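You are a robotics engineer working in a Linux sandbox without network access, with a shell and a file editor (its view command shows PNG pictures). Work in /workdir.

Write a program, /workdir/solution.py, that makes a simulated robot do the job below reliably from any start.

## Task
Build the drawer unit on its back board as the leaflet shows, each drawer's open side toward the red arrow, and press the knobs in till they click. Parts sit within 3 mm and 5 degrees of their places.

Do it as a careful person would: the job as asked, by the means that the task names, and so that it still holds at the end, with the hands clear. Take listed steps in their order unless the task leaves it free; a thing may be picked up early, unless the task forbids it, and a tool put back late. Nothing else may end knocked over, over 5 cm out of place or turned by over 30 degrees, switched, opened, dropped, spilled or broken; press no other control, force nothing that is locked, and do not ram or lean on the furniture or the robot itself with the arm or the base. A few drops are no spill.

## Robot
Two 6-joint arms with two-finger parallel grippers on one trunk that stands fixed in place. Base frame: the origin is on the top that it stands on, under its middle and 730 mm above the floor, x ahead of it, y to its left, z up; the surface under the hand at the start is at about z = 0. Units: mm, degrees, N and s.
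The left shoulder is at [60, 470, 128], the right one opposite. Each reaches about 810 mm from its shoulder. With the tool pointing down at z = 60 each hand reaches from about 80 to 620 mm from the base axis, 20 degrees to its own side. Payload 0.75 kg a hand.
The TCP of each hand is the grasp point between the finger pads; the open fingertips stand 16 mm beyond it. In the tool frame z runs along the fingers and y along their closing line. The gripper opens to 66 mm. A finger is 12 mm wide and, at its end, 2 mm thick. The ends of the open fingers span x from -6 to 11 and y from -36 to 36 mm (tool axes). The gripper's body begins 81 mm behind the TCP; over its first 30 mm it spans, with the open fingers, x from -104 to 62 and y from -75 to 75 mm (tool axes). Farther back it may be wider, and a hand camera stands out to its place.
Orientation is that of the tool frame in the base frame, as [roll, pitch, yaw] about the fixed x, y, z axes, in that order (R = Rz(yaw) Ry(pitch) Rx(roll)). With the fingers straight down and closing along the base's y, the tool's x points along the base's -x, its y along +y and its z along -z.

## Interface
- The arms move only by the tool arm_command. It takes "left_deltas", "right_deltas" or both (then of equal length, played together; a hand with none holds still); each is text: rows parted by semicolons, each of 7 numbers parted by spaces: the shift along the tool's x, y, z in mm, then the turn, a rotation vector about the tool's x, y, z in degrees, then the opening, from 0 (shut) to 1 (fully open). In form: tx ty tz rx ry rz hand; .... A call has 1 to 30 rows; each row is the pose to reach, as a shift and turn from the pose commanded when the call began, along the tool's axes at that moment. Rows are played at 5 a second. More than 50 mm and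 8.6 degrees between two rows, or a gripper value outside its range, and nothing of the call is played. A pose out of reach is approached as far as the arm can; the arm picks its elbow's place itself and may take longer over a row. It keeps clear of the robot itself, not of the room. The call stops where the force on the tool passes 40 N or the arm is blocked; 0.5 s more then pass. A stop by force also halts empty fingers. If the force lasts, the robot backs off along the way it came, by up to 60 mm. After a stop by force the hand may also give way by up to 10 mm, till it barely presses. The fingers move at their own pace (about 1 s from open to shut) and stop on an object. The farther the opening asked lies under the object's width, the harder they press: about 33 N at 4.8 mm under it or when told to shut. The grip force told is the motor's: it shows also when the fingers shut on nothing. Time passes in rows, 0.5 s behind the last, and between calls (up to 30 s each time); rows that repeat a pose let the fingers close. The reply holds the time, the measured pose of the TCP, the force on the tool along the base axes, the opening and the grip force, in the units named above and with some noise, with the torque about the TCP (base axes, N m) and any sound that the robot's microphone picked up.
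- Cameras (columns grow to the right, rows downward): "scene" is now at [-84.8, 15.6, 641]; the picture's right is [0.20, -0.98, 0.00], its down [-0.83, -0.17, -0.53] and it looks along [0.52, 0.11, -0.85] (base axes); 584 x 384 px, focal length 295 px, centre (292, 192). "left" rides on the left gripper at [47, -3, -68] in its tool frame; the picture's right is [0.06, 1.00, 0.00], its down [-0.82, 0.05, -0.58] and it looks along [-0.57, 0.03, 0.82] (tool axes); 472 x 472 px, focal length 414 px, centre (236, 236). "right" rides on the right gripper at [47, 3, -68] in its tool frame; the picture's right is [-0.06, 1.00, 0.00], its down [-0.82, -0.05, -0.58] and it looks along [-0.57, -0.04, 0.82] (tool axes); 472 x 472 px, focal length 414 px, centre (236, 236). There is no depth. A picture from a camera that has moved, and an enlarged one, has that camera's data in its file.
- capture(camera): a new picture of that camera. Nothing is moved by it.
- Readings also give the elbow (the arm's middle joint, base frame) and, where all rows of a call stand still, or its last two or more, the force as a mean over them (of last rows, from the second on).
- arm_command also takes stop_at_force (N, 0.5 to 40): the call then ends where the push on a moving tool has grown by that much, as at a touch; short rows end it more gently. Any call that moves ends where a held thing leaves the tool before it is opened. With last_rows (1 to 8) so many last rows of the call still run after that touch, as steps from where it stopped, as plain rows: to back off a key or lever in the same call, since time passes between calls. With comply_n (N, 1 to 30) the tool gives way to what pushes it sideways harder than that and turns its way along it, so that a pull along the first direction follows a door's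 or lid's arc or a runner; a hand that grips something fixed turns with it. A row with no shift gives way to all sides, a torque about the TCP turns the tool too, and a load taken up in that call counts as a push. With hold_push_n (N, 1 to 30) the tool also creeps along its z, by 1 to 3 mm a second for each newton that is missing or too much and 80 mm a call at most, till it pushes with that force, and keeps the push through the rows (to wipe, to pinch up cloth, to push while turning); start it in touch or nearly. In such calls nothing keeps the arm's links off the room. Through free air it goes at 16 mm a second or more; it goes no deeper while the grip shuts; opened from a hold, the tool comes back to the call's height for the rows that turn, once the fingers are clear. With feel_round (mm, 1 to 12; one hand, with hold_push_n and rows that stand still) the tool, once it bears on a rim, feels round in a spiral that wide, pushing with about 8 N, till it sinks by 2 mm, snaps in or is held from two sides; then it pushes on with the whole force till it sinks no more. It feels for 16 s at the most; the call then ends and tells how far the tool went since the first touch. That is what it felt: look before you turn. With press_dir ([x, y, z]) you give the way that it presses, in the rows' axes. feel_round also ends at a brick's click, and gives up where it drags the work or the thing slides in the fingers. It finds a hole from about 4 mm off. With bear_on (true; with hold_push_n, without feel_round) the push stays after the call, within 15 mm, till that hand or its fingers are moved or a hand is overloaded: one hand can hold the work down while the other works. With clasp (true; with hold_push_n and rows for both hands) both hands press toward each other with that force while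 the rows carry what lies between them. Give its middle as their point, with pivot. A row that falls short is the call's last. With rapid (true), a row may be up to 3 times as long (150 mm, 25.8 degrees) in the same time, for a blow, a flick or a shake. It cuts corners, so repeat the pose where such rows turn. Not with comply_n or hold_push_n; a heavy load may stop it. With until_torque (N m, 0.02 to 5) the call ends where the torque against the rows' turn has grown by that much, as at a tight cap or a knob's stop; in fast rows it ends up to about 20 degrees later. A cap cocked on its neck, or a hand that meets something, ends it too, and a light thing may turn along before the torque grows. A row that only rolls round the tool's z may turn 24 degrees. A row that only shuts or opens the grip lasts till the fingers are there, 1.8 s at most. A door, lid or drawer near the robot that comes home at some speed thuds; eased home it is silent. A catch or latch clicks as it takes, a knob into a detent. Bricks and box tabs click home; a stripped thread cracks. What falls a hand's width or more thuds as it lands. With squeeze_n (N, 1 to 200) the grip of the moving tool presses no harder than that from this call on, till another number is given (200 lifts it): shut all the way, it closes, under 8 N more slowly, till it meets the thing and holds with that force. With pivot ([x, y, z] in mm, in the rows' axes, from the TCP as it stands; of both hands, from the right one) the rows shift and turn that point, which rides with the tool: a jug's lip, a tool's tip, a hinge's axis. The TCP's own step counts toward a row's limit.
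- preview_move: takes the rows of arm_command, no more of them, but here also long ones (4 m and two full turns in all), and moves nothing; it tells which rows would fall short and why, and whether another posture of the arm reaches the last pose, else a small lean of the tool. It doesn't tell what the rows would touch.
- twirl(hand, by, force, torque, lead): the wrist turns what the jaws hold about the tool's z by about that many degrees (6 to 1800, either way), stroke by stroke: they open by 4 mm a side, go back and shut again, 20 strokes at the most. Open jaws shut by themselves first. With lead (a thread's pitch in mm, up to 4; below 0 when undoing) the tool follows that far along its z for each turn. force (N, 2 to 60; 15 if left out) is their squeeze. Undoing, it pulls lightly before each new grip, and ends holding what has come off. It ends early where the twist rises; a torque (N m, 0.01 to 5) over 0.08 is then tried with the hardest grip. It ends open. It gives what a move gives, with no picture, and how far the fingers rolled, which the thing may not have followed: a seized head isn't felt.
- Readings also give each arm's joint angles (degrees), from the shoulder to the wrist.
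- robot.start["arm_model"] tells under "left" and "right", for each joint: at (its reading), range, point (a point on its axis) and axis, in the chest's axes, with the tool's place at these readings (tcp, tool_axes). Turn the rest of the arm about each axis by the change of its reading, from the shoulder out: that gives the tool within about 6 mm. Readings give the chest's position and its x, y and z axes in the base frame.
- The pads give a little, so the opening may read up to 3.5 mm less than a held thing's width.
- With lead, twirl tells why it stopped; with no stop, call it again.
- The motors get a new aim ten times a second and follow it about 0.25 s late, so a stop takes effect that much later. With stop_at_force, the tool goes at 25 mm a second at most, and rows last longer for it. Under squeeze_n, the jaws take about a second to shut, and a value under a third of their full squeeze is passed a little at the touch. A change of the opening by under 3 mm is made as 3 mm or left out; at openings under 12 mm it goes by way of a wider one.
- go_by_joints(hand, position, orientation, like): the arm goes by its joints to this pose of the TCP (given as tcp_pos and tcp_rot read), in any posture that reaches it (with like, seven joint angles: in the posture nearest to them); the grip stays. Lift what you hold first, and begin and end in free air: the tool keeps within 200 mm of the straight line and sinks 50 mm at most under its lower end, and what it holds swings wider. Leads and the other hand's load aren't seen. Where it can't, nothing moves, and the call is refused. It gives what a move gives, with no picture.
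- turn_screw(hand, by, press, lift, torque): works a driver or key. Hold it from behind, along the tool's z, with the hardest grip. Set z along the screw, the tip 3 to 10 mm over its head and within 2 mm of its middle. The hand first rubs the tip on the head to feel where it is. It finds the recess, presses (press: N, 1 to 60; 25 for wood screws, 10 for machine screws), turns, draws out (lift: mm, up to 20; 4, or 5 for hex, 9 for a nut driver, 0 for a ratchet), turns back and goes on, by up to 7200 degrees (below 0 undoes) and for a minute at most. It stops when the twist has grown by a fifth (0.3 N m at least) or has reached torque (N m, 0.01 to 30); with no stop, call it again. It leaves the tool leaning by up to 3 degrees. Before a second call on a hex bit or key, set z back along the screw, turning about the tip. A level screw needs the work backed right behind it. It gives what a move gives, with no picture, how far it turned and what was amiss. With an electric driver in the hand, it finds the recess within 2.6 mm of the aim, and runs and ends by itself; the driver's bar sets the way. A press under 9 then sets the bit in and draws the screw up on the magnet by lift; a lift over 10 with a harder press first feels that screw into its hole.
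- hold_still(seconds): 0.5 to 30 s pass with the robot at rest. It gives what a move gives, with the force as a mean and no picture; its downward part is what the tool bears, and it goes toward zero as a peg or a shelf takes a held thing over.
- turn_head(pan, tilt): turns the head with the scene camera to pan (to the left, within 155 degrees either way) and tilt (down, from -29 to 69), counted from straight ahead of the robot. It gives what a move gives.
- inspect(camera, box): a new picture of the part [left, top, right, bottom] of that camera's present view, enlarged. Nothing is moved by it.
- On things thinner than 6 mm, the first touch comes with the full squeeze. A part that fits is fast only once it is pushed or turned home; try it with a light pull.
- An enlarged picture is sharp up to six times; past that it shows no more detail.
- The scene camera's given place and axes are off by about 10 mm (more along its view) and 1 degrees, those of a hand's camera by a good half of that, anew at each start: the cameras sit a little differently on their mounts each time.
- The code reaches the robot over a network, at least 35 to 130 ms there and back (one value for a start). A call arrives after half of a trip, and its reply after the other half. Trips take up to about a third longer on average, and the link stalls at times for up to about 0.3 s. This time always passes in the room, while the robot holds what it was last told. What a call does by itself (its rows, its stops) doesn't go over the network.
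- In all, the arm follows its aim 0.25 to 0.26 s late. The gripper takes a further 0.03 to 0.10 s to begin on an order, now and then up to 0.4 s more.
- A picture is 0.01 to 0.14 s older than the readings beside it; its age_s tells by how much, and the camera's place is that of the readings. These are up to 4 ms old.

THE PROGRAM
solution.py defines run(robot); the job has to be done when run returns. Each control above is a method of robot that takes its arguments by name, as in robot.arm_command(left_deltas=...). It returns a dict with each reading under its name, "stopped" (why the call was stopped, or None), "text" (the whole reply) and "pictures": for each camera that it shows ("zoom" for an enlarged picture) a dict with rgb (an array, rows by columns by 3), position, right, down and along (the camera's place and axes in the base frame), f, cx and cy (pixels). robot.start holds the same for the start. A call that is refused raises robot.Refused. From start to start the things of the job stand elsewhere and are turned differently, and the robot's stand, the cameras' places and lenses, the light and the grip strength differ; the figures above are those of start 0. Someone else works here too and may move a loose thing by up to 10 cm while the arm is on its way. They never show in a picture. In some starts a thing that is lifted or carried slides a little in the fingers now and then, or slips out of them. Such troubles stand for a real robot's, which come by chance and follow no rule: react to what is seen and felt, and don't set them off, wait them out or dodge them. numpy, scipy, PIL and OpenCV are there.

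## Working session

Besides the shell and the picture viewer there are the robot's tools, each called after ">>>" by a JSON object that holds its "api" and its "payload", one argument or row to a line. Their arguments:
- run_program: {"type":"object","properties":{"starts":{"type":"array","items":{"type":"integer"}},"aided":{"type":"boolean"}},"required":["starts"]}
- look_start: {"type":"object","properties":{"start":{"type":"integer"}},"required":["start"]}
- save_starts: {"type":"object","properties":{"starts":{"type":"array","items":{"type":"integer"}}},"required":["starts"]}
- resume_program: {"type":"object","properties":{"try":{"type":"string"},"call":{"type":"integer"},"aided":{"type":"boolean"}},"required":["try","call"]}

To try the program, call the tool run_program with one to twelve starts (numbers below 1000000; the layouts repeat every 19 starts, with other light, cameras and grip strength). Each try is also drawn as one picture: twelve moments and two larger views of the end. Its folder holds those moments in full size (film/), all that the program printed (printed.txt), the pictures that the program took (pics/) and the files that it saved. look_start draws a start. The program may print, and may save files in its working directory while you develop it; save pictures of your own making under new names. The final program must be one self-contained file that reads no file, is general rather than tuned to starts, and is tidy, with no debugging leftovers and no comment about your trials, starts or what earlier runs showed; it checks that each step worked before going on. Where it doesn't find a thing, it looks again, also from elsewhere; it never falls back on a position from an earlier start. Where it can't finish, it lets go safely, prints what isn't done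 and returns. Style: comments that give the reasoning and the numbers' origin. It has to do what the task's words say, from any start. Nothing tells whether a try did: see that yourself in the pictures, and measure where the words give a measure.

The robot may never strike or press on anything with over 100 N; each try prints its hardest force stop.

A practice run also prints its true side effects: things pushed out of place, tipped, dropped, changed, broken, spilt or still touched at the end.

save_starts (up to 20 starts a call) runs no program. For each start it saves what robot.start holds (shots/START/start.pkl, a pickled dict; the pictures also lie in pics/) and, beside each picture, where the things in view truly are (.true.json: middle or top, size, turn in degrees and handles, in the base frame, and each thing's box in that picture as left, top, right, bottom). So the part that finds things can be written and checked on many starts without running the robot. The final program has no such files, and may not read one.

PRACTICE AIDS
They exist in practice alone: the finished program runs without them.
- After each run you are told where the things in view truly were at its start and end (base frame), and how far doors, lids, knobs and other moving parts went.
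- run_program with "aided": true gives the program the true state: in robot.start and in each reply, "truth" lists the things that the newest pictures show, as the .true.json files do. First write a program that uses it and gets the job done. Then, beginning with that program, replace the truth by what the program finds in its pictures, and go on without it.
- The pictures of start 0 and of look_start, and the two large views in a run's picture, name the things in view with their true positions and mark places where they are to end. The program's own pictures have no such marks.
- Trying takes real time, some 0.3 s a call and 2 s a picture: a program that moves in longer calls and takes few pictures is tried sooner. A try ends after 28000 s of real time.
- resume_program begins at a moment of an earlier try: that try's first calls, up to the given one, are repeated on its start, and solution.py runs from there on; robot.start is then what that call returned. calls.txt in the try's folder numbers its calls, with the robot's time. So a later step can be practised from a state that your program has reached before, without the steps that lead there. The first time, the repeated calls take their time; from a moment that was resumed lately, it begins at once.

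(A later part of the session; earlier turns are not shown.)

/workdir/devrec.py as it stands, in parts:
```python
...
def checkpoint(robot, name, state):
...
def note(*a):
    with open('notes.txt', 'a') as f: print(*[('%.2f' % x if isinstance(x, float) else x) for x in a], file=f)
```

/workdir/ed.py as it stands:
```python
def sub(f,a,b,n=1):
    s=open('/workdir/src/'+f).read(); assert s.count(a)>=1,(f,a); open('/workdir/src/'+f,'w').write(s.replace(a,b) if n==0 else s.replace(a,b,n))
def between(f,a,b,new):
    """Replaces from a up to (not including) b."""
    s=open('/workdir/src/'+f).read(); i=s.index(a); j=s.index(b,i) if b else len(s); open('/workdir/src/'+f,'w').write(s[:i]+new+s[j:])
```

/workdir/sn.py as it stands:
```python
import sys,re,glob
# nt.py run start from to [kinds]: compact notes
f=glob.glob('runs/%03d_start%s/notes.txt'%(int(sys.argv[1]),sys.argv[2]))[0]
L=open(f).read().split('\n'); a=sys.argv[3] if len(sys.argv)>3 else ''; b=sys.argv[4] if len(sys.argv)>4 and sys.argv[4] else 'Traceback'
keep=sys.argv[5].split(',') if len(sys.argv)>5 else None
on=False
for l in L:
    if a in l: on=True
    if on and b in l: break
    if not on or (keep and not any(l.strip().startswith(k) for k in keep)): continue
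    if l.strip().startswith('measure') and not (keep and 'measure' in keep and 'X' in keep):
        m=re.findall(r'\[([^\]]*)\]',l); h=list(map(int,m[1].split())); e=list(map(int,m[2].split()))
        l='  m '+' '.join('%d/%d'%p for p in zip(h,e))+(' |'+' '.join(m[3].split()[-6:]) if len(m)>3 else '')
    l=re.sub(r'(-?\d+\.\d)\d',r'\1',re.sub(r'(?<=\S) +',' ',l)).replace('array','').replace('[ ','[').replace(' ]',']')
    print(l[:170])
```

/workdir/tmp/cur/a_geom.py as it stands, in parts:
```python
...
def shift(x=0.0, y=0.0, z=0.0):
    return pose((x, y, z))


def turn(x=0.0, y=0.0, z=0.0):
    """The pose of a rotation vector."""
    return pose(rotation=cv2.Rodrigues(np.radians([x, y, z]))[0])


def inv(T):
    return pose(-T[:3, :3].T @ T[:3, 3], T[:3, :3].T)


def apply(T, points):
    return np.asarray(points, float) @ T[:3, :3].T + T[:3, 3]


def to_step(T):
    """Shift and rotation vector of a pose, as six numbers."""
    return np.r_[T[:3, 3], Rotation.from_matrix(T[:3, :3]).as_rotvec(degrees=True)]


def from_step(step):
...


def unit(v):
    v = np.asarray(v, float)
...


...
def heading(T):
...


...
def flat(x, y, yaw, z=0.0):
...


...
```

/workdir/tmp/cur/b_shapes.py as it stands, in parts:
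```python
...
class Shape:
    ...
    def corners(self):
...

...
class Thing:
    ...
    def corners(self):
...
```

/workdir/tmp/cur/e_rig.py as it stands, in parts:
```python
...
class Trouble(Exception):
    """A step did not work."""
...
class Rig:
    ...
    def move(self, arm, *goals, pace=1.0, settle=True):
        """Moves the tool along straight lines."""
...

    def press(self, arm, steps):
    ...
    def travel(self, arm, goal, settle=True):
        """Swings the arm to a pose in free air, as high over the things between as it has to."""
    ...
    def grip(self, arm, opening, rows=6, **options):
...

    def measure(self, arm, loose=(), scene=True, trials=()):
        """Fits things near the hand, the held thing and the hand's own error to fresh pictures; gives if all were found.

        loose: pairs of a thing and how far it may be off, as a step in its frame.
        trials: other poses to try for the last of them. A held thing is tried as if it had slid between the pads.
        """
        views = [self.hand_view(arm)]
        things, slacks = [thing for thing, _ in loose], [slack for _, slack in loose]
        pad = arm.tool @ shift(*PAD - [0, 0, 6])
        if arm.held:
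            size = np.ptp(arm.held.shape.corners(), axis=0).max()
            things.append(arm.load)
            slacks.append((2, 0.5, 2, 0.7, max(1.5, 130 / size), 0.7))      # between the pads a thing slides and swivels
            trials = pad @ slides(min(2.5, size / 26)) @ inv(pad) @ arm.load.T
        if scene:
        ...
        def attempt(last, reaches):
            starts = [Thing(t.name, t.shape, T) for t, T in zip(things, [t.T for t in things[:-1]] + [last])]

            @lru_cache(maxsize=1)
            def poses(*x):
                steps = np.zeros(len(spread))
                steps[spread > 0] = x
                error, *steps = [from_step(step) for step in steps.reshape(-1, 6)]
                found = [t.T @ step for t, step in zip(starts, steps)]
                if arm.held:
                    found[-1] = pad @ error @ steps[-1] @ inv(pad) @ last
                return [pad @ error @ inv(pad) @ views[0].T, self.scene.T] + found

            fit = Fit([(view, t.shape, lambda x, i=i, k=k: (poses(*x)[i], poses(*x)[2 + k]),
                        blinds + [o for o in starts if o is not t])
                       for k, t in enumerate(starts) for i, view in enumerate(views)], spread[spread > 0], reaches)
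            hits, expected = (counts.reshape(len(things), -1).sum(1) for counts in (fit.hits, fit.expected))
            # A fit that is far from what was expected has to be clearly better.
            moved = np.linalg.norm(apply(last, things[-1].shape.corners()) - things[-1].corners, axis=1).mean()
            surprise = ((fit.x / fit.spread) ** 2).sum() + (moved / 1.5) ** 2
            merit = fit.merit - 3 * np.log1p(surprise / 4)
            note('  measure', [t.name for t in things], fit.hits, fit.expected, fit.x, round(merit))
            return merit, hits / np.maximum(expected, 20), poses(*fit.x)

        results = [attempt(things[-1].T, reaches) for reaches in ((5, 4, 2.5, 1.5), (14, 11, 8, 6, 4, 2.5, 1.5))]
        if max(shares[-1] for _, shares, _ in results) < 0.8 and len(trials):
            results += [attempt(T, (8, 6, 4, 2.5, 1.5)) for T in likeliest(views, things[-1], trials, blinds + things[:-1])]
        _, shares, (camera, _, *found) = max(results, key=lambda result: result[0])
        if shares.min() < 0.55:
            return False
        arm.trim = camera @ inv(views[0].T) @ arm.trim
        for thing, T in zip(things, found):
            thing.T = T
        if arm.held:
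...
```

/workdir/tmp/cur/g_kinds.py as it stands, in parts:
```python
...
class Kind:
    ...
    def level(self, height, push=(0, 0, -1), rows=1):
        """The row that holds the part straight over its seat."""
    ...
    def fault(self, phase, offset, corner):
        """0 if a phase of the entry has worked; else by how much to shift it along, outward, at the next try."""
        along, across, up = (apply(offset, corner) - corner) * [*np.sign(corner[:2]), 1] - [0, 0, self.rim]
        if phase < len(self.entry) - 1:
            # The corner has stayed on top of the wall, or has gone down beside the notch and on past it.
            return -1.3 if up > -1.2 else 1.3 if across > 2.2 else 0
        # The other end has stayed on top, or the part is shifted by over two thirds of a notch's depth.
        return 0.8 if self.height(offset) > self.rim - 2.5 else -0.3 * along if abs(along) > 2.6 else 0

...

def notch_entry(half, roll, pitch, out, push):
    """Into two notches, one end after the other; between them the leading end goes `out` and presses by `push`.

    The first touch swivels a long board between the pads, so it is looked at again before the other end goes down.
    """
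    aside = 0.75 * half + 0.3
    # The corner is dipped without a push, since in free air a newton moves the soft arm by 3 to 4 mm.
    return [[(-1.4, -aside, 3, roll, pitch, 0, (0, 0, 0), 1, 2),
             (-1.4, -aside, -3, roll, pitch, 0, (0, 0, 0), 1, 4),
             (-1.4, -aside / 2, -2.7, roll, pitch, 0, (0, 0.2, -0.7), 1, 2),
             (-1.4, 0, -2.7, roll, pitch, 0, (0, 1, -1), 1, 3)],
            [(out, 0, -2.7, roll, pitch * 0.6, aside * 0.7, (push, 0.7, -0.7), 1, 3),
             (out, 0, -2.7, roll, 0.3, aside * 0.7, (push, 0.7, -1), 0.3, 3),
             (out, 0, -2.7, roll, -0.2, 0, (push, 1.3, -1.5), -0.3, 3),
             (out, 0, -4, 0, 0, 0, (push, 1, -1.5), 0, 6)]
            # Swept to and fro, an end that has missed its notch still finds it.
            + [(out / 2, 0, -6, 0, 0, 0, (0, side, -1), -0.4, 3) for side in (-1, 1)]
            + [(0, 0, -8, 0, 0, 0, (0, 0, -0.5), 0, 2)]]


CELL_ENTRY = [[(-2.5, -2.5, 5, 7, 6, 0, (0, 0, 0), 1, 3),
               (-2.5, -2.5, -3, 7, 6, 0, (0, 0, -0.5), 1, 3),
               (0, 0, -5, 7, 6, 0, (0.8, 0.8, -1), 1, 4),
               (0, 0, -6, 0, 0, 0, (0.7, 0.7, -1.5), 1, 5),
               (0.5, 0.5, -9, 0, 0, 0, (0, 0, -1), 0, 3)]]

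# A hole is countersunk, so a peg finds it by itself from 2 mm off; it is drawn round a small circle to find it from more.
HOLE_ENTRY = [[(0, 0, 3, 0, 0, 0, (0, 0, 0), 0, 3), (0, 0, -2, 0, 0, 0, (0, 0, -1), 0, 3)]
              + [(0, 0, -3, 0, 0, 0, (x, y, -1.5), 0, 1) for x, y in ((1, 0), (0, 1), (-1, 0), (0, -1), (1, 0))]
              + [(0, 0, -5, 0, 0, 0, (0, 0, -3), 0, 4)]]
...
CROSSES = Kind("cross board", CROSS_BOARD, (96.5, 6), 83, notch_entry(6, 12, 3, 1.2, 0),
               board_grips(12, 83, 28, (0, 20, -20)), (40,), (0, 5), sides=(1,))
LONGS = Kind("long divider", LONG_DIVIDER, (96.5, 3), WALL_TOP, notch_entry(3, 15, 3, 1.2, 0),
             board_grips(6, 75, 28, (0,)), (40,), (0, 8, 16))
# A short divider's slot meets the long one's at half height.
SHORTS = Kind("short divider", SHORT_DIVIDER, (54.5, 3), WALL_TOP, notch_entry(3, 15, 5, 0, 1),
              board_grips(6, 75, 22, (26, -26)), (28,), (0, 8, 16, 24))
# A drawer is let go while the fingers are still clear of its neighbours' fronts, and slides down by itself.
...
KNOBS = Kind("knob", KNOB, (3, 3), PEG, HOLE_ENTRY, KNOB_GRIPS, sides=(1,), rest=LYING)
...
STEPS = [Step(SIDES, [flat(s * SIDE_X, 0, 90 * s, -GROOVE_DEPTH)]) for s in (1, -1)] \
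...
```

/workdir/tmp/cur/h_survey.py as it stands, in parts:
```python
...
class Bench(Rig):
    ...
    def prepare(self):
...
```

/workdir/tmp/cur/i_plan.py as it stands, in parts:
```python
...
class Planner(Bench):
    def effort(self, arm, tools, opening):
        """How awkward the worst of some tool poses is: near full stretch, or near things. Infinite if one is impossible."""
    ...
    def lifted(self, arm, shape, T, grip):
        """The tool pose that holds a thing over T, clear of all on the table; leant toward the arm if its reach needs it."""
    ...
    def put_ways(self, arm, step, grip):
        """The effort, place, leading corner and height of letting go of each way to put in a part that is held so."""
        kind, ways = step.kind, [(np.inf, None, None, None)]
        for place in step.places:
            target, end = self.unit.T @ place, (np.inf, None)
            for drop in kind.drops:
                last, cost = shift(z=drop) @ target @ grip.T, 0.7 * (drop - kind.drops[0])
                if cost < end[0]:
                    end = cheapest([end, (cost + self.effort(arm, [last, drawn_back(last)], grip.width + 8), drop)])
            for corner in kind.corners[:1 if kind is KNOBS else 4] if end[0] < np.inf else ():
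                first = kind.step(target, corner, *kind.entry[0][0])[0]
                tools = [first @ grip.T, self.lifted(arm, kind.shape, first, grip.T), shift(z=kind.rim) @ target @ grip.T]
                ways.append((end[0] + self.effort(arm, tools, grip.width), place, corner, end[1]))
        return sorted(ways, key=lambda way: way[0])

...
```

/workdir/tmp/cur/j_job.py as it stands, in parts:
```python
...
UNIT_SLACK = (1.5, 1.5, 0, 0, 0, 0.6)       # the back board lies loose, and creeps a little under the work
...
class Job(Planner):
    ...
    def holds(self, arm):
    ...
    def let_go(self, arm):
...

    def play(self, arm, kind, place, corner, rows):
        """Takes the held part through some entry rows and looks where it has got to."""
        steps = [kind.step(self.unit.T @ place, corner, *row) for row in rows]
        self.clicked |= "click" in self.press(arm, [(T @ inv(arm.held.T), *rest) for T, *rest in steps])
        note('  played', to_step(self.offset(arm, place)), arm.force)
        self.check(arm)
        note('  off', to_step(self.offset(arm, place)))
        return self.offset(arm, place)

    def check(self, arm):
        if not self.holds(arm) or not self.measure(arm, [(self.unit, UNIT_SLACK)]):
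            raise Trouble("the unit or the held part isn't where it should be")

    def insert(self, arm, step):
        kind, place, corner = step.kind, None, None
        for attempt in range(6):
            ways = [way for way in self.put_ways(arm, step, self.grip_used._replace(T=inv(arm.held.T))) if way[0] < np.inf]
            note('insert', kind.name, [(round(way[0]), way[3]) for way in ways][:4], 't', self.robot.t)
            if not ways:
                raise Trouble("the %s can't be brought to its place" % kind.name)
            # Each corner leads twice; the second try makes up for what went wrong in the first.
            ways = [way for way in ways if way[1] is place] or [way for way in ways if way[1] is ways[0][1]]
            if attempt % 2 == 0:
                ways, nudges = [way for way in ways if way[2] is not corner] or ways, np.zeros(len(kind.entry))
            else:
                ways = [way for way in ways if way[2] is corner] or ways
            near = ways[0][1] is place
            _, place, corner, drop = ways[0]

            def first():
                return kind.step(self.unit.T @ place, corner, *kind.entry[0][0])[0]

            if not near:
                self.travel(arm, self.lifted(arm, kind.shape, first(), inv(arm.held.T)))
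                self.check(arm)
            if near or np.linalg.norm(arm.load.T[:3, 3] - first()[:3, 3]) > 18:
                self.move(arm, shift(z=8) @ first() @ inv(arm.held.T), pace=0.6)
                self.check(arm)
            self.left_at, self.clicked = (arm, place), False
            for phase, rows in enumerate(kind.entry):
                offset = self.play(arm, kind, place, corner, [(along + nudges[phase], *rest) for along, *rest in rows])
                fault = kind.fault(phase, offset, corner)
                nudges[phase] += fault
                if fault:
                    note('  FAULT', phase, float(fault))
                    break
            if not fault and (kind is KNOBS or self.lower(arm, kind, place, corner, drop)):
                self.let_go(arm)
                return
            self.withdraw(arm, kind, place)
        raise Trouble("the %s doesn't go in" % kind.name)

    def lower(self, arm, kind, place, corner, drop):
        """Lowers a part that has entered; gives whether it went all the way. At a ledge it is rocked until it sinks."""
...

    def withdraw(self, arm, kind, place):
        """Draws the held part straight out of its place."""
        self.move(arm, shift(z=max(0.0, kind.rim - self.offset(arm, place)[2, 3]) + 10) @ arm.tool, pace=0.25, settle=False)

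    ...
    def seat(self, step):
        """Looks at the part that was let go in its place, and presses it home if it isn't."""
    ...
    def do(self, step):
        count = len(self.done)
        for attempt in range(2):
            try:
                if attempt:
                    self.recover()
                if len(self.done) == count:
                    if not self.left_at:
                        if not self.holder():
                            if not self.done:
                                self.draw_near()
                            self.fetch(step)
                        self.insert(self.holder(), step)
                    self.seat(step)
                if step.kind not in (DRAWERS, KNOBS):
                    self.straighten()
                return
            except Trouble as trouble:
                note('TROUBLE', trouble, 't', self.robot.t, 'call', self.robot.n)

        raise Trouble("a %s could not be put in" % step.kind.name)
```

```bash
cd /workdir && python3 - <<'EOF'
from ed import *
between('g_kinds.py','def notch_entry(','# A hole is countersunk','''def notch_entry(half, roll, pitch, out, push):
    """Into two notches, one end after the other; between them the leading end goes `out` and presses by `push`.

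    The first touch swivels a long board between the pads, so it is looked at again before the other end goes down.
    """
    aside, eased = 0.75 * half + 0.3, roll - 3 * push       # rolled less, the corner is free to slide in its notch
    # The corner is dipped without a push, since in free air a newton moves the soft arm by 3 to 4 mm.
    return [[(-1.4, -aside, 3, roll, pitch, 0, (0, 0, 0), 1, 2),
             (-1.4, -aside, -3, roll, pitch, 0, (0, 0, 0), 1, 4),
             (push - 1.4, -aside / 2, -2.7, roll, pitch, 0, (0.4 * push, 0.2, -0.7), 1, 2),
             (push - 1.4, 0, -2.7, eased, pitch, 0, (push, 1, -1), 1, 3)],
            [(out, 0, -2.7, eased, pitch * 0.6, aside * 0.7, (push, 0.7, -0.7), 1, 3),
             (out, 0, -2.7, eased, 0.3, aside * 0.7, (push, 0.7, -1), 0.3, 3),
             (out, 0, -2.7, eased, -0.2, 0, (push, 1.3, -1.5), -0.3, 3),
             (out, 0, -4, 0, 0, 0, (push, 1, -1.5), 0, 6)]
            # Swept to and fro, an end that has missed its notch still finds it.
            + [(out / 2, 0, -5, 0, 0, 0, (push, side, -1), -0.4, 3) for side in (-1, 1)]
            + [(0, 0, -8, 0, 0, 0, (0, 0, -0.5), 0, 3)]]


# Leant by 10 degrees both ways, a drawer's other corners stay 5 mm over the rim while the first is drawn to the walls.
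CELL_ENTRY = [[(-3, -3, 5, 10, 9, 0, (0, 0, 0), 1, 3),
               (-3, -3, -3.5, 10, 9, 0, (0, 0, 0), 1, 3),
               (0, 0, -3.5, 10, 9, 0, (0.9, 0.9, 0), 1, 4),
               (0, 0, -3.5, 9, 8, 0, (0.9, 0.9, 0), 1, 2),
               (0, 0, -4.5, 0, 0, 0, (0.8, 0.8, -0.5), 1, 7),
               (0.5, 0.5, -9, 0, 0, 0, (0, 0, -0.5), 0, 3)]]

''')
sub('g_kinds.py','''        # The other end has stayed on top, or the part is shifted by over two thirds of a notch's depth.
        return 0.8 if self.height(offset) > self.rim - 2.5 else -0.3 * along if abs(along) > 2.6 else 0''',
'''        # The other end has stayed on top, or a side board has given way and let the part pass beside its notch.
        beside = self in (CROSSES, LONGS) and abs(along) > 2.6
        return 0.8 if self.height(offset) > self.rim - 2.5 else -0.3 * along * beside''')
sub('g_kinds.py','''# A short divider's slot meets the long one's at half height.''','''# A short divider's slot meets the long one's between 38 and 33 mm over its seat.''')
sub('g_kinds.py','(26, -26)), (28,), (0, 8, 16, 24))','(26, -26)), (42, 30), (0, 8, 16, 24))')
# the end far from the fingers leads
sub('i_plan.py','''                ways.append((end[0] + self.effort(arm, tools, grip.width), place, corner, end[1]))''',
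'''                # The end that is farther from the fingers leads best: it gives way and so doesn't wedge.
                near = 2 * (corner[0] * grip.T[0, 3] > 1000)
                ways.append((end[0] + near + self.effort(arm, tools, grip.width), place, corner, end[1]))''')
sub('e_rig.py','def measure(self, arm, loose=(), scene=True, trials=()):','def measure(self, arm, loose=(), scene=True, trials=(), pressed=False):')
sub('e_rig.py','''A held thing is tried as if it had slid between the pads.
''','''A held thing is tried as if it had slid between the pads.
        pressed: the held thing has just been pushed down, so it won't have sunk between them.
''')
sub('e_rig.py','''            merit = fit.merit - 3 * np.log1p(surprise / 4)
''','''            sunk = things[-1].corners[:, 2].mean() - apply(poses(*fit.x)[-1], things[-1].shape.corners())[:, 2].mean()
            merit = fit.merit - 3 * np.log1p(surprise / 4) - 3 * pressed * max(0.0, sunk - 1.5)
''')
sub('e_rig.py','''        if max(shares[-1] for _, shares, _ in results) < 0.8 and len(trials):''','''        if len(trials) and (not loose or max(shares[-1] for _, shares, _ in results) < 0.85):''')
between('j_job.py','    def play(self','    def insert(self','''    def play(self, arm, kind, place, corner, rows):
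        """Takes the held part through some entry rows and looks where it has got to."""
        steps = [kind.step(self.unit.T @ place, corner, *row) for row in rows]
        self.clicked |= "click" in self.press(arm, [(T @ inv(arm.held.T), *rest) for T, *rest in steps])
        note('  played', to_step(self.offset(arm, place)), arm.force)
        self.check(arm, pressed=True)
        note('  off', to_step(self.offset(arm, place)))
        return self.offset(arm, place)

    def check(self, arm, pressed=False):
        if not self.holds(arm) or not self.measure(arm, [(self.unit, UNIT_SLACK)], pressed=pressed):
            raise Trouble("the unit or the held part isn't where it should be")

    def show(self, arm):
        """Holds the part up with its face to the scene camera. Seen edge on, it may have swivelled unnoticed."""
        load = arm.load
        upright = flat(*load.T[:2, 3], heading(load.T), load.T[2, 3])
        sight = unit(load.T[:3, 3] - self.scene.T[:3, 3])
        for T in sorted((upright @ turn(z=yaw) for yaw in range(-90, 91, 30)), key=lambda T: -abs(T[:3, 1] @ sight)):
            tool = self.lifted(arm, load.shape, T, inv(arm.held.T))
            if self.effort(arm, [tool], arm.opening) < np.inf:
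                self.travel(arm, tool)
                break
        if not self.holds(arm) or not self.measure(arm):
            raise Trouble("the %s isn't in the hand as it should be" % load.name)

''')
between('j_job.py','    def insert(self','    def withdraw(self','''    def insert(self, arm, step):
        kind, place, corner = step.kind, None, None
        for attempt in range(6):
            ways = [way for way in self.put_ways(arm, step, self.grip_used._replace(T=inv(arm.held.T))) if way[0] < np.inf]
            note('insert', kind.name, [(round(way[0]), way[3]) for way in ways][:4], 't', self.robot.t)
            if not ways:
                raise Trouble("the %s can't be brought to its place" % kind.name)
            # Each corner leads twice; the second try makes up for what went wrong in the first.
            ways = [way for way in ways if way[1] is place] or [way for way in ways if way[1] is ways[0][1]]
            if attempt % 2 == 0:
                ways, nudges = [way for way in ways if way[2] is not corner] or ways, np.zeros(len(kind.entry))
            else:
                ways = [way for way in ways if way[2] is corner] or ways
            _, place, corner, drop = ways[0]

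            def first():
                return kind.step(self.unit.T @ place, corner, *kind.entry[0][0])[0]

            self.travel(arm, self.lifted(arm, kind.shape, first(), inv(arm.held.T)))
            self.check(arm)
            if np.linalg.norm(arm.load.T[:3, 3] - first()[:3, 3]) > 18:
                self.move(arm, shift(z=8) @ first() @ inv(arm.held.T), pace=0.6)
                self.check(arm)
            self.left_at, self.clicked = (arm, place), False
            for phase, rows in enumerate(kind.entry):
                offset = self.play(arm, kind, place, corner, [(along + nudges[phase], *rest) for along, *rest in rows])
                fault = kind.fault(phase, offset, corner)
                nudges[phase] += fault
                if fault:
                    note('  FAULT', phase, float(fault))
                    break
            if not fault and (kind is KNOBS or self.lower(arm, kind, place, corner, drop)):
                self.let_go(arm)
                return
            self.withdraw(arm, kind, place)
            self.show(arm)
        raise Trouble("the %s doesn't go in" % kind.name)

    def lower(self, arm, kind, place, corner, drop):
        """Lowers a part that has entered; gives whether it went all the way."""
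        for goal in (*kind.pauses, drop):
            for attempt in range(5):
                offset = self.offset(arm, place)
                height = kind.height(offset)
                if height < goal + 2.5:
                    break
                if attempt == 4:
                    return False
                # The walls hold the part in line more finely than a picture shows: where it is now, it is right.
                upright = height < kind.rim - 20
                offset = from_step(to_step(offset) * ([0, 0, 1] + [not upright] * 3))
                arm.held.T, height = inv(arm.tool) @ self.unit.T @ place @ offset, offset[2, 3]
                rows = [kind.level(height + 1.5 * bool(attempt), (0, 0, 0), 2)]
                if attempt or height < goal + 16:
                    # Where it may catch on a ledge, it sinks by half a millimetre a row and is pushed round in circles.
                    rows += [kind.level(h, (1.2 * np.cos(2 * h), 1.2 * np.sin(2 * h), 0))
                             for h in np.arange(height, max(goal, height - 14), -0.5)]
                if height > goal + 16:
                    rows += [kind.level(goal + 12, (0, 0, 0), int((height - goal) / 8))] * (not attempt)
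                end = max(goal, height - 14) if attempt else goal
                rows += [kind.level(end, (0, 0, -1.5 * (end == 0)), count) for count in (4, 2)]
                self.play(arm, kind, place, corner, rows)
        return True

''')
sub('j_job.py','for attempt in range(2):\n            try:','for attempt in range(3):\n            try:')
EOF
cat > exp.py <<'EOF'
def go(robot):
    job=Job(robot); job.prepare(); checkpoint(robot,'ready',job)
    for k,step in enumerate(STEPS[:15]):
        job.do(step); checkpoint(robot,'s%d'%k,job)
EOF
./build.sh exp.py; grep -n "for attempt in range(5)" -A26 src/j_job.py | head -5
```

```text
1975 solution.py
186:            for attempt in range(5):
187-                offset = self.offset(arm, place)
188-                height = kind.height(offset)
189-                if height < goal + 2.5:
190-                    break
```

```bash
cd /workdir && python3 - <<'EOF'
from ed import *
between('j_job.py','    def lower(self','    def withdraw(self','''    def lower(self, arm, kind, place, corner, drop):
        """Lowers a part that has entered; gives whether it went all the way."""
        end, catches = np.inf, 0
        for goal in (*kind.pauses, drop):
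            while kind.height(self.offset(arm, place)) > goal + 2.5:
                step = to_step(self.offset(arm, place))
                height, caught = step[2], kind.height(self.offset(arm, place)) > end + 2.5
                catches += caught
                if catches > 3:
                    return False
                # The walls hold the part in line more finely than a picture shows: where it is now, it is right.
                step *= [0, 0, 1] + [height > kind.rim - 20] * 3
                arm.held.T = inv(arm.tool) @ self.unit.T @ place @ from_step(step)
                rows = [kind.level(height + 1.5 * caught, (0, 0, 0), 2)]
                if caught or height < goal + 16:
                    # Where it may catch on a ledge, it sinks by half a millimetre a row and is pushed round in circles.
                    end = max(goal, height - 14)
                    rows += [kind.level(h, (1.2 * np.cos(2 * h), 1.2 * np.sin(2 * h), 0)) for h in np.arange(height, end, -0.5)]
                else:
                    end = goal      # the last 12 mm go slowly, since that is where a board meets its groove's rim
                    rows += [kind.level(goal + 12, (0, 0, 0), int((height - goal) / 8))]
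                self.play(arm, kind, place, corner, rows + [kind.level(end, (0, 0, -1.5 * (end == 0)), count) for count in (4, 2)])
        return True

''')
sub('i_plan.py','near = 2 * (corner[0] * grip.T[0, 3] > 1000)','near = 2 * (np.sign(corner[0]) * grip.T[0, 3] > 15)')
EOF
./build.sh exp.py
```

```text
1973 solution.py
```

>>> {"api": "run_program", "payload": {
  "starts": [14,2,15,5]
}}

```text
start 14: the program ran to its end; ended at 687 s after 468 calls; force stops 0; side effects: cab upright1 is still touched; picture: runs/019_start14/film.png
truly, at the start (base frame, mm): grooved back board middle [186.0, 55.0, 9.0], turned 3.0 degrees; short divider middle [207.0, 335.0, 46.0], turned -90.0 degrees; short divider middle [248.0, 335.0, 46.0], turned -90.0 degrees; long divider middle [289.0, 335.0, 46.0], turned -90.0 degrees; cross board middle [330.0, 335.0, 50.0], turned -90.0 degrees; cross board middle [371.0, 335.0, 50.0], turned -90.0 degrees; side board middle [412.0, 335.0, 50.0], turned -90.0 degrees; side board middle [453.0, 335.0, 50.0], turned -90.0 degrees; pale drawer middle [215.0, -117.0, 44.0], turned -87.0 degrees; dark drawer middle [211.0, -207.0, 44.0], turned -84.0 degrees; pale drawer middle [307.0, -183.0, 44.0], turned -91.0 degrees; dark drawer middle [293.0, -100.0, 44.0], turned -73.0 degrees; pale drawer middle [383.0, -40.0, 44.0], turned -117.0 degrees; dark drawer middle [375.0, -175.0, 44.0], turned -89.0 degrees; brass knob middle [173.0, -281.0, 9.0], turned -132.0 degrees; brass knob middle [168.0, -322.0, 9.0], turned -7.0 degrees
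truly, at the end (base frame, mm): grooved back board middle [274.0, 114.0, 9.0], turned 4.0 degrees; short divider middle [307.0, 102.0, 57.0], turned 94.0 degrees; short divider middle [242.0, 96.0, 92.0], turned 94.0 degrees; long divider middle [275.0, 99.0, 55.0], turned 4.0 degrees; cross board middle [270.0, 157.0, 52.0], turned -176.0 degrees; cross board middle [279.0, 43.0, 52.0], turned 4.0 degrees; side board middle [374.0, 107.0, 55.0], turned 94.0 degrees; side board middle [176.0, 92.0, 55.0], turned -86.0 degrees; pale drawer middle [215.0, -117.0, 44.0], turned -87.0 degrees; dark drawer middle [211.0, -207.0, 44.0], turned -84.0 degrees; pale drawer middle [307.0, -183.0, 44.0], turned -91.0 degrees; dark drawer middle [293.0, -100.0, 44.0], turned -73.0 degrees; pale drawer middle [383.0, -40.0, 44.0], turned -117.0 degrees; dark drawer middle [375.0, -175.0, 44.0], turned -89.0 degrees; brass knob middle [173.0, -281.0, 9.0], turned -132.0 degrees; brass knob middle [168.0, -322.0, 9.0], turned -7.0 degrees
Trouble('a short divider could not be put in')
real 1107 sim 687 calls 468

start 2: the program ran to its end; ended at 845 s after 495 calls; force stops 3, the hardest at 44 N; side effects: cab knob1 is still touched; picture: runs/019_start2/film.png
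truly, at the start (base frame, mm): grooved back board middle [252.0, 99.0, 9.0], turned -87.0 degrees; short divider middle [207.0, 335.0, 46.0], turned -90.0 degrees; short divider middle [248.0, 335.0, 46.0], turned -90.0 degrees; long divider middle [289.0, 335.0, 46.0], turned -90.0 degrees; cross board middle [330.0, 335.0, 50.0], turned -90.0 degrees; cross board middle [371.0, 335.0, 50.0], turned -90.0 degrees; side board middle [412.0, 335.0, 50.0], turned -90.0 degrees; side board middle [453.0, 335.0, 50.0], turned -90.0 degrees; pale drawer middle [121.0, -76.0, 44.0], turned 32.0 degrees; dark drawer middle [212.0, -161.0, 44.0], turned -76.0 degrees; pale drawer middle [335.0, -203.0, 44.0], turned -83.0 degrees; dark drawer middle [318.0, -110.0, 44.0], turned -90.0 degrees; pale drawer middle [420.0, 6.0, 44.0], turned -89.0 degrees; dark drawer middle [420.0, -93.0, 44.0], turned -115.0 degrees; brass knob middle [210.0, -265.0, 23.0], turned 90.0 degrees; brass knob middle [207.0, -336.0, 9.0], turned -4.0 degrees
truly, at the end (base frame, mm): grooved back board middle [250.0, 101.0, 9.0], turned -87.0 degrees; short divider middle [239.0, 68.0, 56.0], turned 3.0 degrees; short divider middle [235.0, 132.0, 56.0], turned 3.0 degrees; long divider middle [237.0, 99.0, 56.0], turned -86.0 degrees; cross board middle [294.0, 103.0, 52.0], turned 93.0 degrees; cross board middle [180.0, 96.0, 52.0], turned -87.0 degrees; side board middle [243.0, 1.0, 52.0], turned 3.0 degrees; side board middle [231.0, 199.0, 52.0], turned -177.0 degrees; pale drawer middle [214.0, 34.0, 62.0], turned -87.0 degrees; dark drawer middle [268.0, 37.0, 62.0], turned -87.0 degrees; pale drawer middle [206.0, 162.0, 62.0], turned -86.0 degrees; dark drawer middle [259.0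, 166.0, 62.0], turned -87.0 degrees; pale drawer middle [264.0, 101.0, 62.0], turned -87.0 degrees; dark drawer middle [210.0, 98.0, 62.0], turned -87.0 degrees; brass knob middle [254.0, 166.0, 112.0], turned 6.0 degrees; brass knob middle [207.0, -336.0, 9.0], turned -4.0 degrees
Trouble('a knob could not be put in')
real 1241 sim 845 calls 495

start 15: the program ran to its end; ended at 834 s after 533 calls; force stops 0; side effects: cab knob1 is still touched; picture: runs/019_start15/film.png
truly, at the start (base frame, mm): grooved back board middle [274.0, 12.0, 9.0], turned -94.0 degrees; short divider middle [207.0, 285.0, 46.0], turned -90.0 degrees; short divider middle [248.0, 285.0, 46.0], turned -90.0 degrees; long divider middle [289.0, 285.0, 46.0], turned -90.0 degrees; cross board middle [330.0, 285.0, 50.0], turned -90.0 degrees; cross board middle [371.0, 285.0, 50.0], turned -90.0 degrees; side board middle [412.0, 285.0, 50.0], turned -90.0 degrees; side board middle [453.0, 285.0, 50.0], turned -90.0 degrees; pale drawer middle [107.0, -63.0, 44.0], turned -67.0 degrees; dark drawer middle [171.0, -234.0, 44.0], turned -76.0 degrees; pale drawer middle [344.0, -241.0, 44.0], turned -76.0 degrees; dark drawer middle [290.0, -156.0, 44.0], turned -96.0 degrees; pale drawer middle [431.0, -128.0, 44.0], turned -58.0 degrees; dark drawer middle [432.0, -240.0, 44.0], turned 162.0 degrees; brass knob middle [210.0, -315.0, 23.0], turned 90.0 degrees; brass knob middle [222.0, -363.0, 9.0], turned 61.0 degrees
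truly, at the end (base frame, mm): grooved back board middle [254.0, 50.0, 9.0], turned -92.0 degrees; short divider middle [240.0, 18.0, 55.0], turned 178.0 degrees; short divider middle [243.0, 82.0, 55.0], turned -2.0 degrees; long divider middle [242.0, 50.0, 55.0], turned -92.0 degrees; cross board middle [299.0, 48.0, 51.0], turned 88.0 degrees; cross board middle [184.0, 52.0, 51.0], turned -92.0 degrees; side board middle [238.0, -49.0, 52.0], turned -2.0 degrees; side board middle [245.0, 150.0, 51.0], turned 178.0 degrees; pale drawer middle [217.0, 116.0, 62.0], turned -92.0 degrees; dark drawer middle [266.0, -14.0, 62.0], turned -92.0 degrees; pale drawer middle [269.0, 50.0, 62.0], turned -92.0 degrees; dark drawer middle [271.0, 114.0, 62.0], turned -92.0 degrees; pale drawer middle [212.0, -13.0, 62.0], turned -93.0 degrees; dark drawer middle [214.0, 52.0, 62.0], turned -92.0 degrees; brass knob middle [266.0, 114.0, 111.0], turned -32.0 degrees; brass knob middle [222.0, -363.0, 9.0], turned 61.0 degrees
Trouble('a knob could not be put in')
real 1263 sim 834 calls 533

start 5: the program ran to its end; ended at 883 s after 574 calls; force stops 0; side effects: none; picture: runs/019_start5/film.png
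truly, at the start (base frame, mm): grooved back board middle [207.0, 114.0, 9.0], turned -1.0 degrees; short divider middle [207.0, 385.0, 46.0], turned -90.0 degrees; short divider middle [248.0, 385.0, 46.0], turned -90.0 degrees; long divider middle [289.0, 385.0, 46.0], turned -90.0 degrees; cross board middle [330.0, 385.0, 50.0], turned -90.0 degrees; cross board middle [371.0, 385.0, 50.0], turned -90.0 degrees; side board middle [412.0, 385.0, 50.0], turned -90.0 degrees; side board middle [453.0, 385.0, 50.0], turned -90.0 degrees; pale drawer middle [229.0, -49.0, 44.0], turned -85.0 degrees; dark drawer middle [125.0, -79.0, 44.0], turned -62.0 degrees; pale drawer middle [291.0, -165.0, 44.0], turned -106.0 degrees; dark drawer middle [380.0, 28.0, 44.0], turned -75.0 degrees; pale drawer middle [480.0, -43.0, 44.0], turned -119.0 degrees; dark drawer middle [361.0, -62.0, 44.0], turned 4.0 degrees; brass knob middle [210.0, -215.0, 23.0], turned 90.0 degrees; brass knob middle [273.0, -297.0, 9.0], turned 46.0 degrees
truly, at the end (base frame, mm): grooved back board middle [241.0, 134.0, 9.0], turned -22.0 degrees; short divider middle [265.0, 110.0, 56.0], turned 69.0 degrees; short divider middle [205.0, 134.0, 56.0], turned 69.0 degrees; long divider middle [235.0, 121.0, 56.0], turned -22.0 degrees; cross board middle [256.0, 175.0, 52.0], turned 158.0 degrees; cross board middle [215.0, 69.0, 52.0], turned -22.0 degrees; side board middle [144.0, 158.0, 52.0], turned -111.0 degrees; side board middle [328.0, 85.0, 52.0], turned 68.0 degrees; pale drawer middle [245.0, 148.0, 62.0], turned -21.0 degrees; dark drawer middle [304.0, 123.0, 62.0], turned -21.0 degrees; pale drawer middle [469.0, -41.0, 118.0], turned -28.0 degrees; dark drawer middle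 [390.0, 18.0, 44.0], turned -69.0 degrees; pale drawer middle [484.0, -44.0, 44.0], turned -118.0 degrees; dark drawer middle [186.0, 170.0, 62.0], turned -21.0 degrees; brass knob middle [210.0, -215.0, 23.0], turned 90.0 degrees; brass knob middle [273.0, -297.0, 9.0], turned 46.0 degrees
Trouble('a drawer could not be put in')
real 1375 sim 860 calls 574
```

```bash
cd /workdir && for s in 14 2 15 5; do echo == $s; grep -E "^(TROUBLE|draw|plan|checkpoint)|FAULT" runs/019_start$s/notes.txt | sed -E 's/array//g; s/ +/ /g; s/checkpoint (\S+) after call ([0-9]+) t ([0-9]+).*/[\1 \2 t\3]/; s/^plan (\w+)( board| divider)? (\w+) ([0-9]+)\.[0-9]+ \(.(\w)[a-z]+., \(\[([^]]*)\]\), ([0-9]+), ([0-9]+), (F?).*/P \4 \5 tilt\7 w\8 \9/; s/ FAULT/F/' | tr '\n' ';' | cut -c1-1800; echo; done
```

```text
== 14
drawers [(([ 312., -193.]), -91, 'pale'), (([386., -49.]), -117, 'pale'), (([ 216., -219.]), -84, 'dark'), (([ 219., -129.]), -86, 'pale'), (([ 380., -185.]), -89, 'dark')];[ready 51 t79];draw 96.19 17.69 ('left', ([93.49, 54.41, 0. , 0. , 0. , 0. ]), 9.75, ([110.12, 4.5 , 11. ]));drawers [(([ 312., -193.]), -91, 'pale'), (([386., -49.]), -117, 'pale'), (([ 216., -219.]), -84, 'dark'), (([ 219., -129.]), -86, 'pale'), (([ 380., -185.]), -88, 'dark')];draw 0.00 inf None;P 4 l tilt0 w12 F;[s0 110 t154];P 0 l tilt0 w12 F;[s1 133 t191];P 4 l tilt0 w12 F;F 1 -1.35;[s2 184 t280];P 0 l tilt0 w12 F;[s3 215 t329];P 0 l tilt0 w6 F;[s4 285 t449];P 0 l tilt0 w6 F;[s5 321 t504];P 0 l tilt0 w6 F;TROUBLE the unit or the held part isn't where it should be t 561.10 call 352;drawers [(([386., -49.]), -117, 'pale'), (([ 312., -193.]), -91, 'pale'), (([ 219., -129.]), -86, 'pale'), (([ 216., -219.]), -84, 'dark'), (([ 380., -185.]), -88, 'dark')];F 0 -1.30;TROUBLE the unit or the held part isn't where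 it should be t 623.20 call 411;drawers [(([386., -49.]), -117, 'pale'), (([ 312., -193.]), -91, 'pale'), (([ 219., -129.]), -86, 'pale'), (([ 216., -219.]), -84, 'dark'), (([ 380., -185.]), -88, 'dark')];F 0 -1.30;TROUBLE the unit or the held part isn't where it should be t 686.90 call 468;

== 2
drawers [(([ 322., -205.]), -84, 'pale'), (([109., -76.]), 32, 'pale'), (([ 200., -162.]), -77, 'dark'), (([409., 3.]), -89, 'pale'), (([ 305., -111.]), -90, 'dark'), (([408., -95.]), -115, 'dark')];[ready 42 t66];draw 5.96 inf None;P 4 l tilt0 w12 F;[s0 66 t112];P 0 l tilt0 w12 F;[s1 88 t146];P 4 l tilt0 w12 F;[s2 122 t207];P 0 l tilt0 w12 F;[s3 153 t251];P 0 l tilt0 w6 F;[s4 192 t316];P 0 l tilt0 w6 F;[s5 227 t369];P 0 l tilt0 w6 F;F 0 -1.30;[s6 274 t443];P 26 l tilt30 w51 F;[s7 295 t480];P 18 l tilt20 w51 F;[s8 320 t524];P 20 r tilt40 w51 F;[s9 345 t566];P 32 r tilt50 w51 F;[s10 370 t614];P 24 r tilt30 w51 F;[s11 395 t660];P 20 r tilt20 w51 F;[s12 419 t702];P 28 r tilt40 w18 F;TROUBLE the left arm stopped: stopped in row 6 (left hand): the force on the tool passed its limit at 44 N (the readings are from after the stop); the commanded pose is now the measured one t 794.20 call 466;TROUBLE the left arm stopped: stopped in row 6 (left hand): the force on the tool passed its limit at 40 N (the readings are from after the stop); the commanded pose is now the measured one t 819.10 call 480;TROUBLE the left arm stopped: stopped in row 6 (left hand): the force on the tool passed its limit at 42 N (the readings are from after the stop); the commanded pose is now the measured one t 845.40 call 495;

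== 15
drawers [(([ 443., -143.]), -59, 'pale'), (([120., -74.]), -68, 'pale'), (([ 354., -255.]), -77, 'pale'), (([ 182., -246.]), -77, 'dark'), (([ 303., -170.]), -97, 'dark'), (([ 443., -256.]), 161, 'dark')];[ready 32 t58];draw 42.31 17.76 ('left', ([-38.31, -23.07, 0. , 0. , 0. , 0. ]), 9.75, ([-110.12, -4.5 , 11. ]));drawers [(([ 354., -255.]), -77, 'pale'), (([ 443., -143.]), -59, 'pale'), (([120., -74.]), -68, 'pale'), (([ 182., -246.]), -77, 'dark'), (([ 303., -170.]), -97, 'dark'), (([ 443., -256.]), 161, 'dark')];draw 2.16 inf None;P 24 l tilt10 w12 F;[s0 90 t145];P 0 l tilt0 w12 F;[s1 112 t180];P 3 l tilt0 w12 F;F 0 1.30;[s2 154 t240];P 0 l tilt0 w12 F;[s3 186 t288];P 0 l tilt0 w6 F;[s4 217 t331];P 0 l tilt0 w6 F;TROUBLE the unit or the held part isn't where it should be t 365.30 call 240;drawers [(([ 354., -255.]), -77, 'pale'), (([ 443., -143.]), -59, 'pale'), (([120., -74.]), -68, 'pale'), (([ 182., -246.]), -77, 'dark'), (([ 303., -170.]), -97, 'dark'), (([ 443., -256.]), 161, 'dark')];F 0 -1.30;[s5 293 t449];P 0 l tilt0 w6 F;F 1 0.80;[s6 344 t529];P 33 l tilt30 w51 F;[s7 365 t564];P 19 r tilt20 w51 F;[s8 390 t606];P 4 r tilt10 w51 F;[s9 414 t643];P 28 r tilt40 w51 F;[s10 438 t679];P 20 r tilt20 w51 F;[s11 462 t722];P 23 r tilt10 w51 F;[s12 486 t761];P 11 r tilt40 w18 F;TROUBLE the right arm stopped: row 1 steps farther than a row can; nothing moved t 832.10 call 529;TROUBLE the right arm stopped: row 1 steps farther than a row can; nothing moved t 833.20 call 531;TROUBLE the right arm stopped: row 1 steps farther than a row can; nothing moved t 834.40 call 533;

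== 5
drawers [(([132., -80.]), -63, 'dark'), (([489., -46.]), -119, 'pale'), (([ 299., -166.]), -106, 'pale'), (([237., -50.]), -85, 'pale'), (([369., -64.]), 4, 'dark')];[ready 48 t66];draw 69.05 17.52 ('left', ([ 39.47, 21.02, 0. , 0. , 0. , -24. ]), 9.75, ([110.12, 4.5 , 11. ]));drawers [(([132., -80.]), -63, 'dark'), (([489., -46.]), -119, 'pale'), (([ 299., -166.]), -106, 'pale'), (([369., -64.]), 4, 'dark'), (([237., -50.]), -85, 'pale')];draw 8.82 inf None;P 3 l tilt0 w12 F;F 0 0.80;[s0 122 t164];P 4 l tilt0 w12 F;[s1 144 t197];P 4 l tilt0 w12 F;[s2 176 t246];P 0 l tilt0 w12 F;F 0 1.30;[s3 220 t309];P 0 l tilt0 w6 F;F 0 1.30;[s4 272 t389];P 0 l tilt0 w6 F;F 0 -1.30;F 1 0.80;[s5 373 t546];P 0 l tilt0 w6 F;F 0 -1.30;[s6 426 t646];P 38 l tilt30 w61 F;[s7 450 t683];P 17 l tilt10 w51 F;[s8 475 t724];P 51 l tilt30 w61 F;[s9 499 t766];P 56 r tilt0 w51 ;P 78 r tilt10 w51 ;P 74 r tilt20 w51 ;TROUBLE a drawer isn't where it was t 851.90 call 530;drawers [];plan drawer pale inf None t 860.50 call 553;TROUBLE no drawer is to be seen t 860.50 call 553;drawers [];plan drawer pale inf None t 860.50 call 574;TROUBLE no drawer is to be seen t 860.50 call 574;
```

View /workdir/runs/019_start2/film.png

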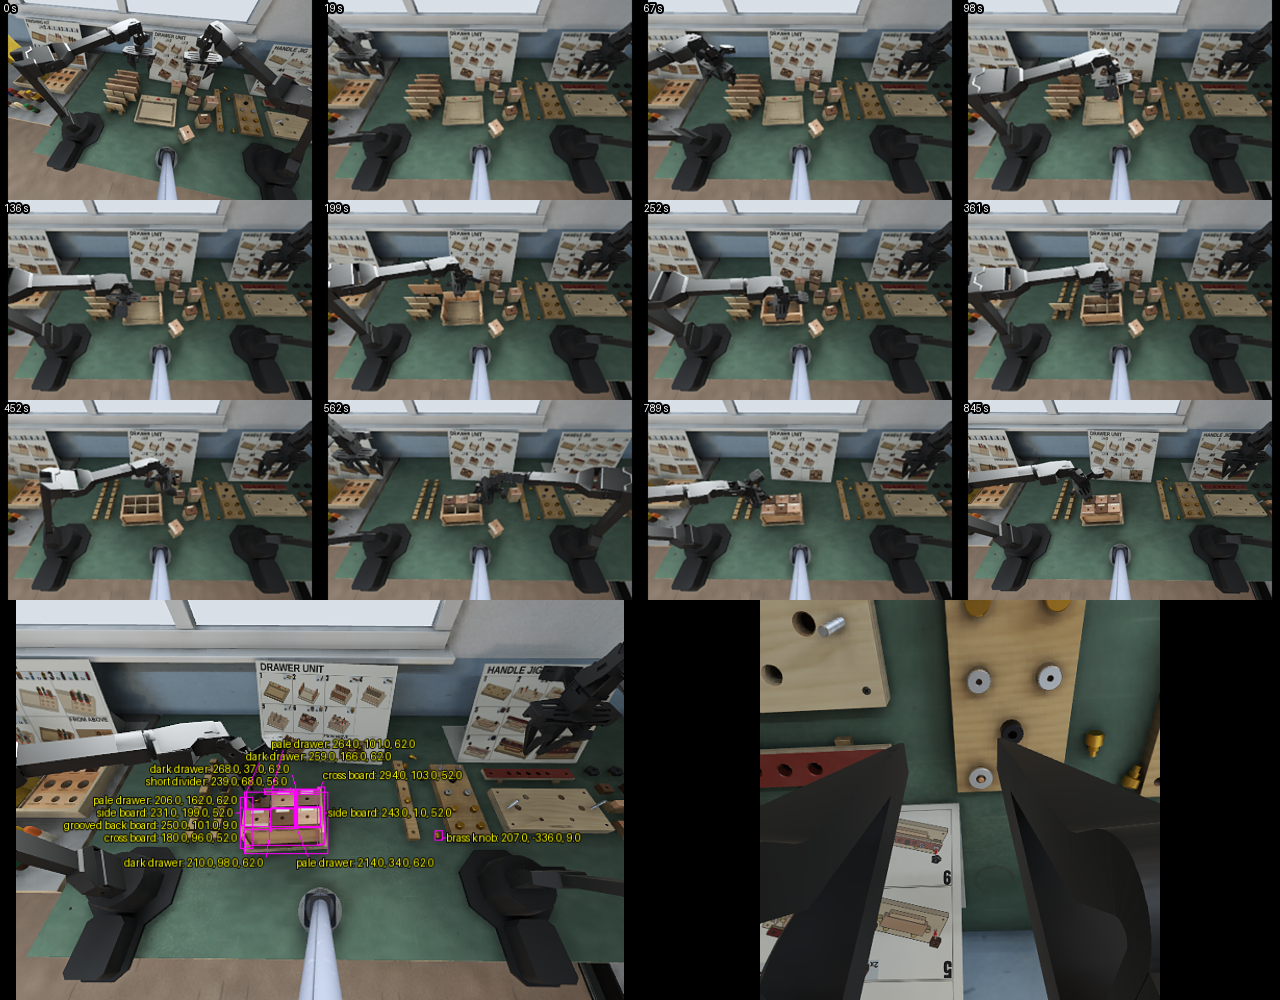

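```bash
cd /workdir && python3 sn.py 19 2 'checkpoint s12' 'TROUBLE' | cut -c1-150 | head -60; python3 sn.py 19 15 'plan knob' 'TROUBLE' played,off,pressed,seat,insert,at,width| cut -c1-150; python3 - <<'EOF'
import pickle
for s,rng in ((2,(462,467)),(15,(524,530))):
    L=pickle.load(open(f'/workdir/runs/019_start{s}/calls.pkl','rb'))
    for n,name,k,r in L:
        if rng[0]<=n<rng[1] and name=='arm_command':
            side='left' if 'left_deltas' in k else 'right'; rows=k[side+'_deltas'].split(';')
            print(n,len(rows),rows[0],'|',rows[-1],r[side+'_tcp_pos'],r[side+'_contact_force'],r.get('stopped') and r['stopped'][:30])
    print([ (n,[l for l in r['text'].split('\n') if 'sound' in l.lower() or 'click' in l or 'thud' in l]) for n,name,k,r in L if 'click' in r.get('text','') or 'thud' in r.get('text','')])
EOF
```

```text
checkpoint s12 after call 419 t 702.5
brass [[487.0, -325.0], [444.0, -291.0], [396.0, -337.0], [305.0, -273.0], [275.0, -407.0], [275.0, -469.0], [219.0, -407.0], [218.0, -469.0], [203.0,
  knob [482.7 -340.5 9.] [0.5 0.8 0.] 0.8
  knob [415.9 -339.8 9.] [-1. -0.0 0.] 0.7
  knob [296.4 -266.3 10.] [0. 0. 1.] 0.9
  knob [196.4 -266.0 10.] [0. 0. 1.] 0.8
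  knob [205.9 -338.4 9.] [-1. 0.0 0.] 0.7
plan knob None 28.3 ('right', ([196.4, -266.0, 10.]), 40, 18, False) t 737.6 call 438
  m 82/87 |0.7 0.0 -0.1 0.0 -0.8 0.7
  m 82/87 |0.7 0.0 -0.1 0.0 -0.8 0.7
  at grip [0.4 -0.6 1.9 -0.0 0.2 0.1]
  width 16.3
  m 69/73 |-0.7 -0.2 -0.5 -0.3 0.1 -0.2
  m 69/73 |-0.7 -0.2 -0.5 -0.3 0.2 -0.2
  m 69/73 |0.1 -0.2 -0.4 -0.3 0.1 -0.2
  m 70/73 |-2.5 -0.1 3.5 -0.3 -2.6 -0.2
  m 69/72 |2.6 -0.3 -5.5 -0.2 -0.0 -0.1
  m 35/80 |-0.1 -0.1 -0.2 0.0 2.0 0.0
insert knob [(30, 0)] t 750.8
  m 258/428 1182/1400 67/74 4/13 |-0.1 0.0 -0.2 -0.1 -0.3 -0.1
  m 304/438 1189/1409 65/72 3/9 |-0.1 0.0 -0.2 -0.2 -0.7 -0.1
  m 303/438 1190/1409 64/71 4/10 |-0.1 0.0 -0.9 -0.2 -6.0 -0.1
  m 304/441 1191/1412 56/58 5/11 |2.3 -0.0 -4.7 -0.0 0.4 -0.0
  m 306/440 1189/1409 53/60 3/13 |0.6 -0.0 -2.1 0.0 -10.8 0.0
  m 300/437 1184/1406 59/64 5/12 |-3.1 0.0 0.7 -0.2 -16.7 -0.1
  m 279/377 1133/1351 68/75 12/13 |-0.0 -0. 0.0 -0.1 0.4 -0.0
  m 281/378 1132/1350 68/75 12/13 |-0.0 -0. 0.0 -0.1 0.4 -0.0
  played [0.1 -0.3 0.3 -0.1 -0.2 -0.1] [3.2 5.7 11.2]
  m 273/348 1070/1286 68/73 9/10 |-0.0 -0. 0.0 -0.0 -0.1 -0.0
  m 271/347 1068/1286 68/73 9/10 |-0.0 -0.0 0.0 -0.0 -0.1 -0.0
  off [-0.9 0.0 0.3 -0.2 -0.1 -0.1]
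  m 617/851 1247/1444 74/87 62/66 |-0.2 0.3 1.3 0.1 0.0 0.0
  m 616/850 1247/1443 74/87 62/66 |-0.2 0.3 1.3 0.1 0.0 0.0
  seat True [-0.2 0.1 1.3 0.1 0.0 0.0] False
  m 497/608 1412/1695 |0.0 -0.1 -0.0 0.2 0.0 -0.0
  m 497/608 1415/1697 |0.0 -0.1 -0.0 0.2 0.0 -0.0
  pressed 10 [0.4 -0.2 -1.3] [1.3 -1. 23.9] False
  pressed 16 [0.1 -0.1 -1.5] [0.7 -2.1 32.4] False
  at grip [-0.2 0.1 1.2 -0.0 0.0 -0.1]
  width 16.5
insert knob [(11, 0), (27, 0)] t 792.6
  played [0.3 0.0 0.0 -0.0 -0.2 0.0] [2.7 6. 11.9]
  off [-0.9 0. 0.5 -0.0 0.0 0.0]
  seat True [-0.1 -0.0 1.1 -0.2 0.0 0.] False
  pressed 10 [0.0 0.4 -1.6] [3.3 10.3 25.7] False
  pressed 16 [-0.2 0.1 -1.7] [5. 12.5 36.1] False
463 9 8.990 0.262 11.229 0.131 1.219 0.149 0.000 | 26.334 1.514 26.996 -0.012 1.942 0.174 0.000 [253.6, 164.5, 143.5] [0.0, 1.6, 9.8] None
464 6 2.264 -1.133 1.317 0.100 0.458 0.079 0.000 | 17.354 -2.895 7.713 0.392 3.559 0.290 0.000 [252.3, 164.9, 142.4] [1.3, -1.0, 23.9] None
465 6 -10.701 1.407 -5.517 -0.199 -2.234 -0.302 0.000 | 11.334 0.633 5.952 -0.182 2.259 -0.232 0.000 [252.1, 165.0, 142.2] [0.7, -2.1, 32.4] None
466 6 -18.573 0.692 -10.574 -0.015 -3.860 -0.033 0.000 | 11.268 -0.412 5.927 0.027 2.271 0.084 0.000 [251.9, 164.5, 143.1] [0.0, -1.3, 1.2] stopped in row 6 (left hand): 
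[]
525 9 9.666 1.113 12.886 -0.404 0.883 -0.102 0.000 | 32.395 2.263 33.228 -0.769 2.482 -0.344 0.000 [256.0, 123.9, 144.8] [1.5, 5.6, 10.5] None
526 6 2.862 1.769 1.817 -0.008 0.584 0.043 0.000 | 27.677 5.999 20.748 -0.230 4.528 -0.169 0.000 [255.5, 123.3, 143.4] [3.3, 10.3, 25.7] None
527 6 -17.945 -3.698 -16.437 0.197 -2.988 0.157 0.000 | 18.693 0.823 15.776 -0.103 2.965 -0.030 0.000 [255.2, 123.0, 143.3] [5.0, 12.5, 36.1] None
[]
```

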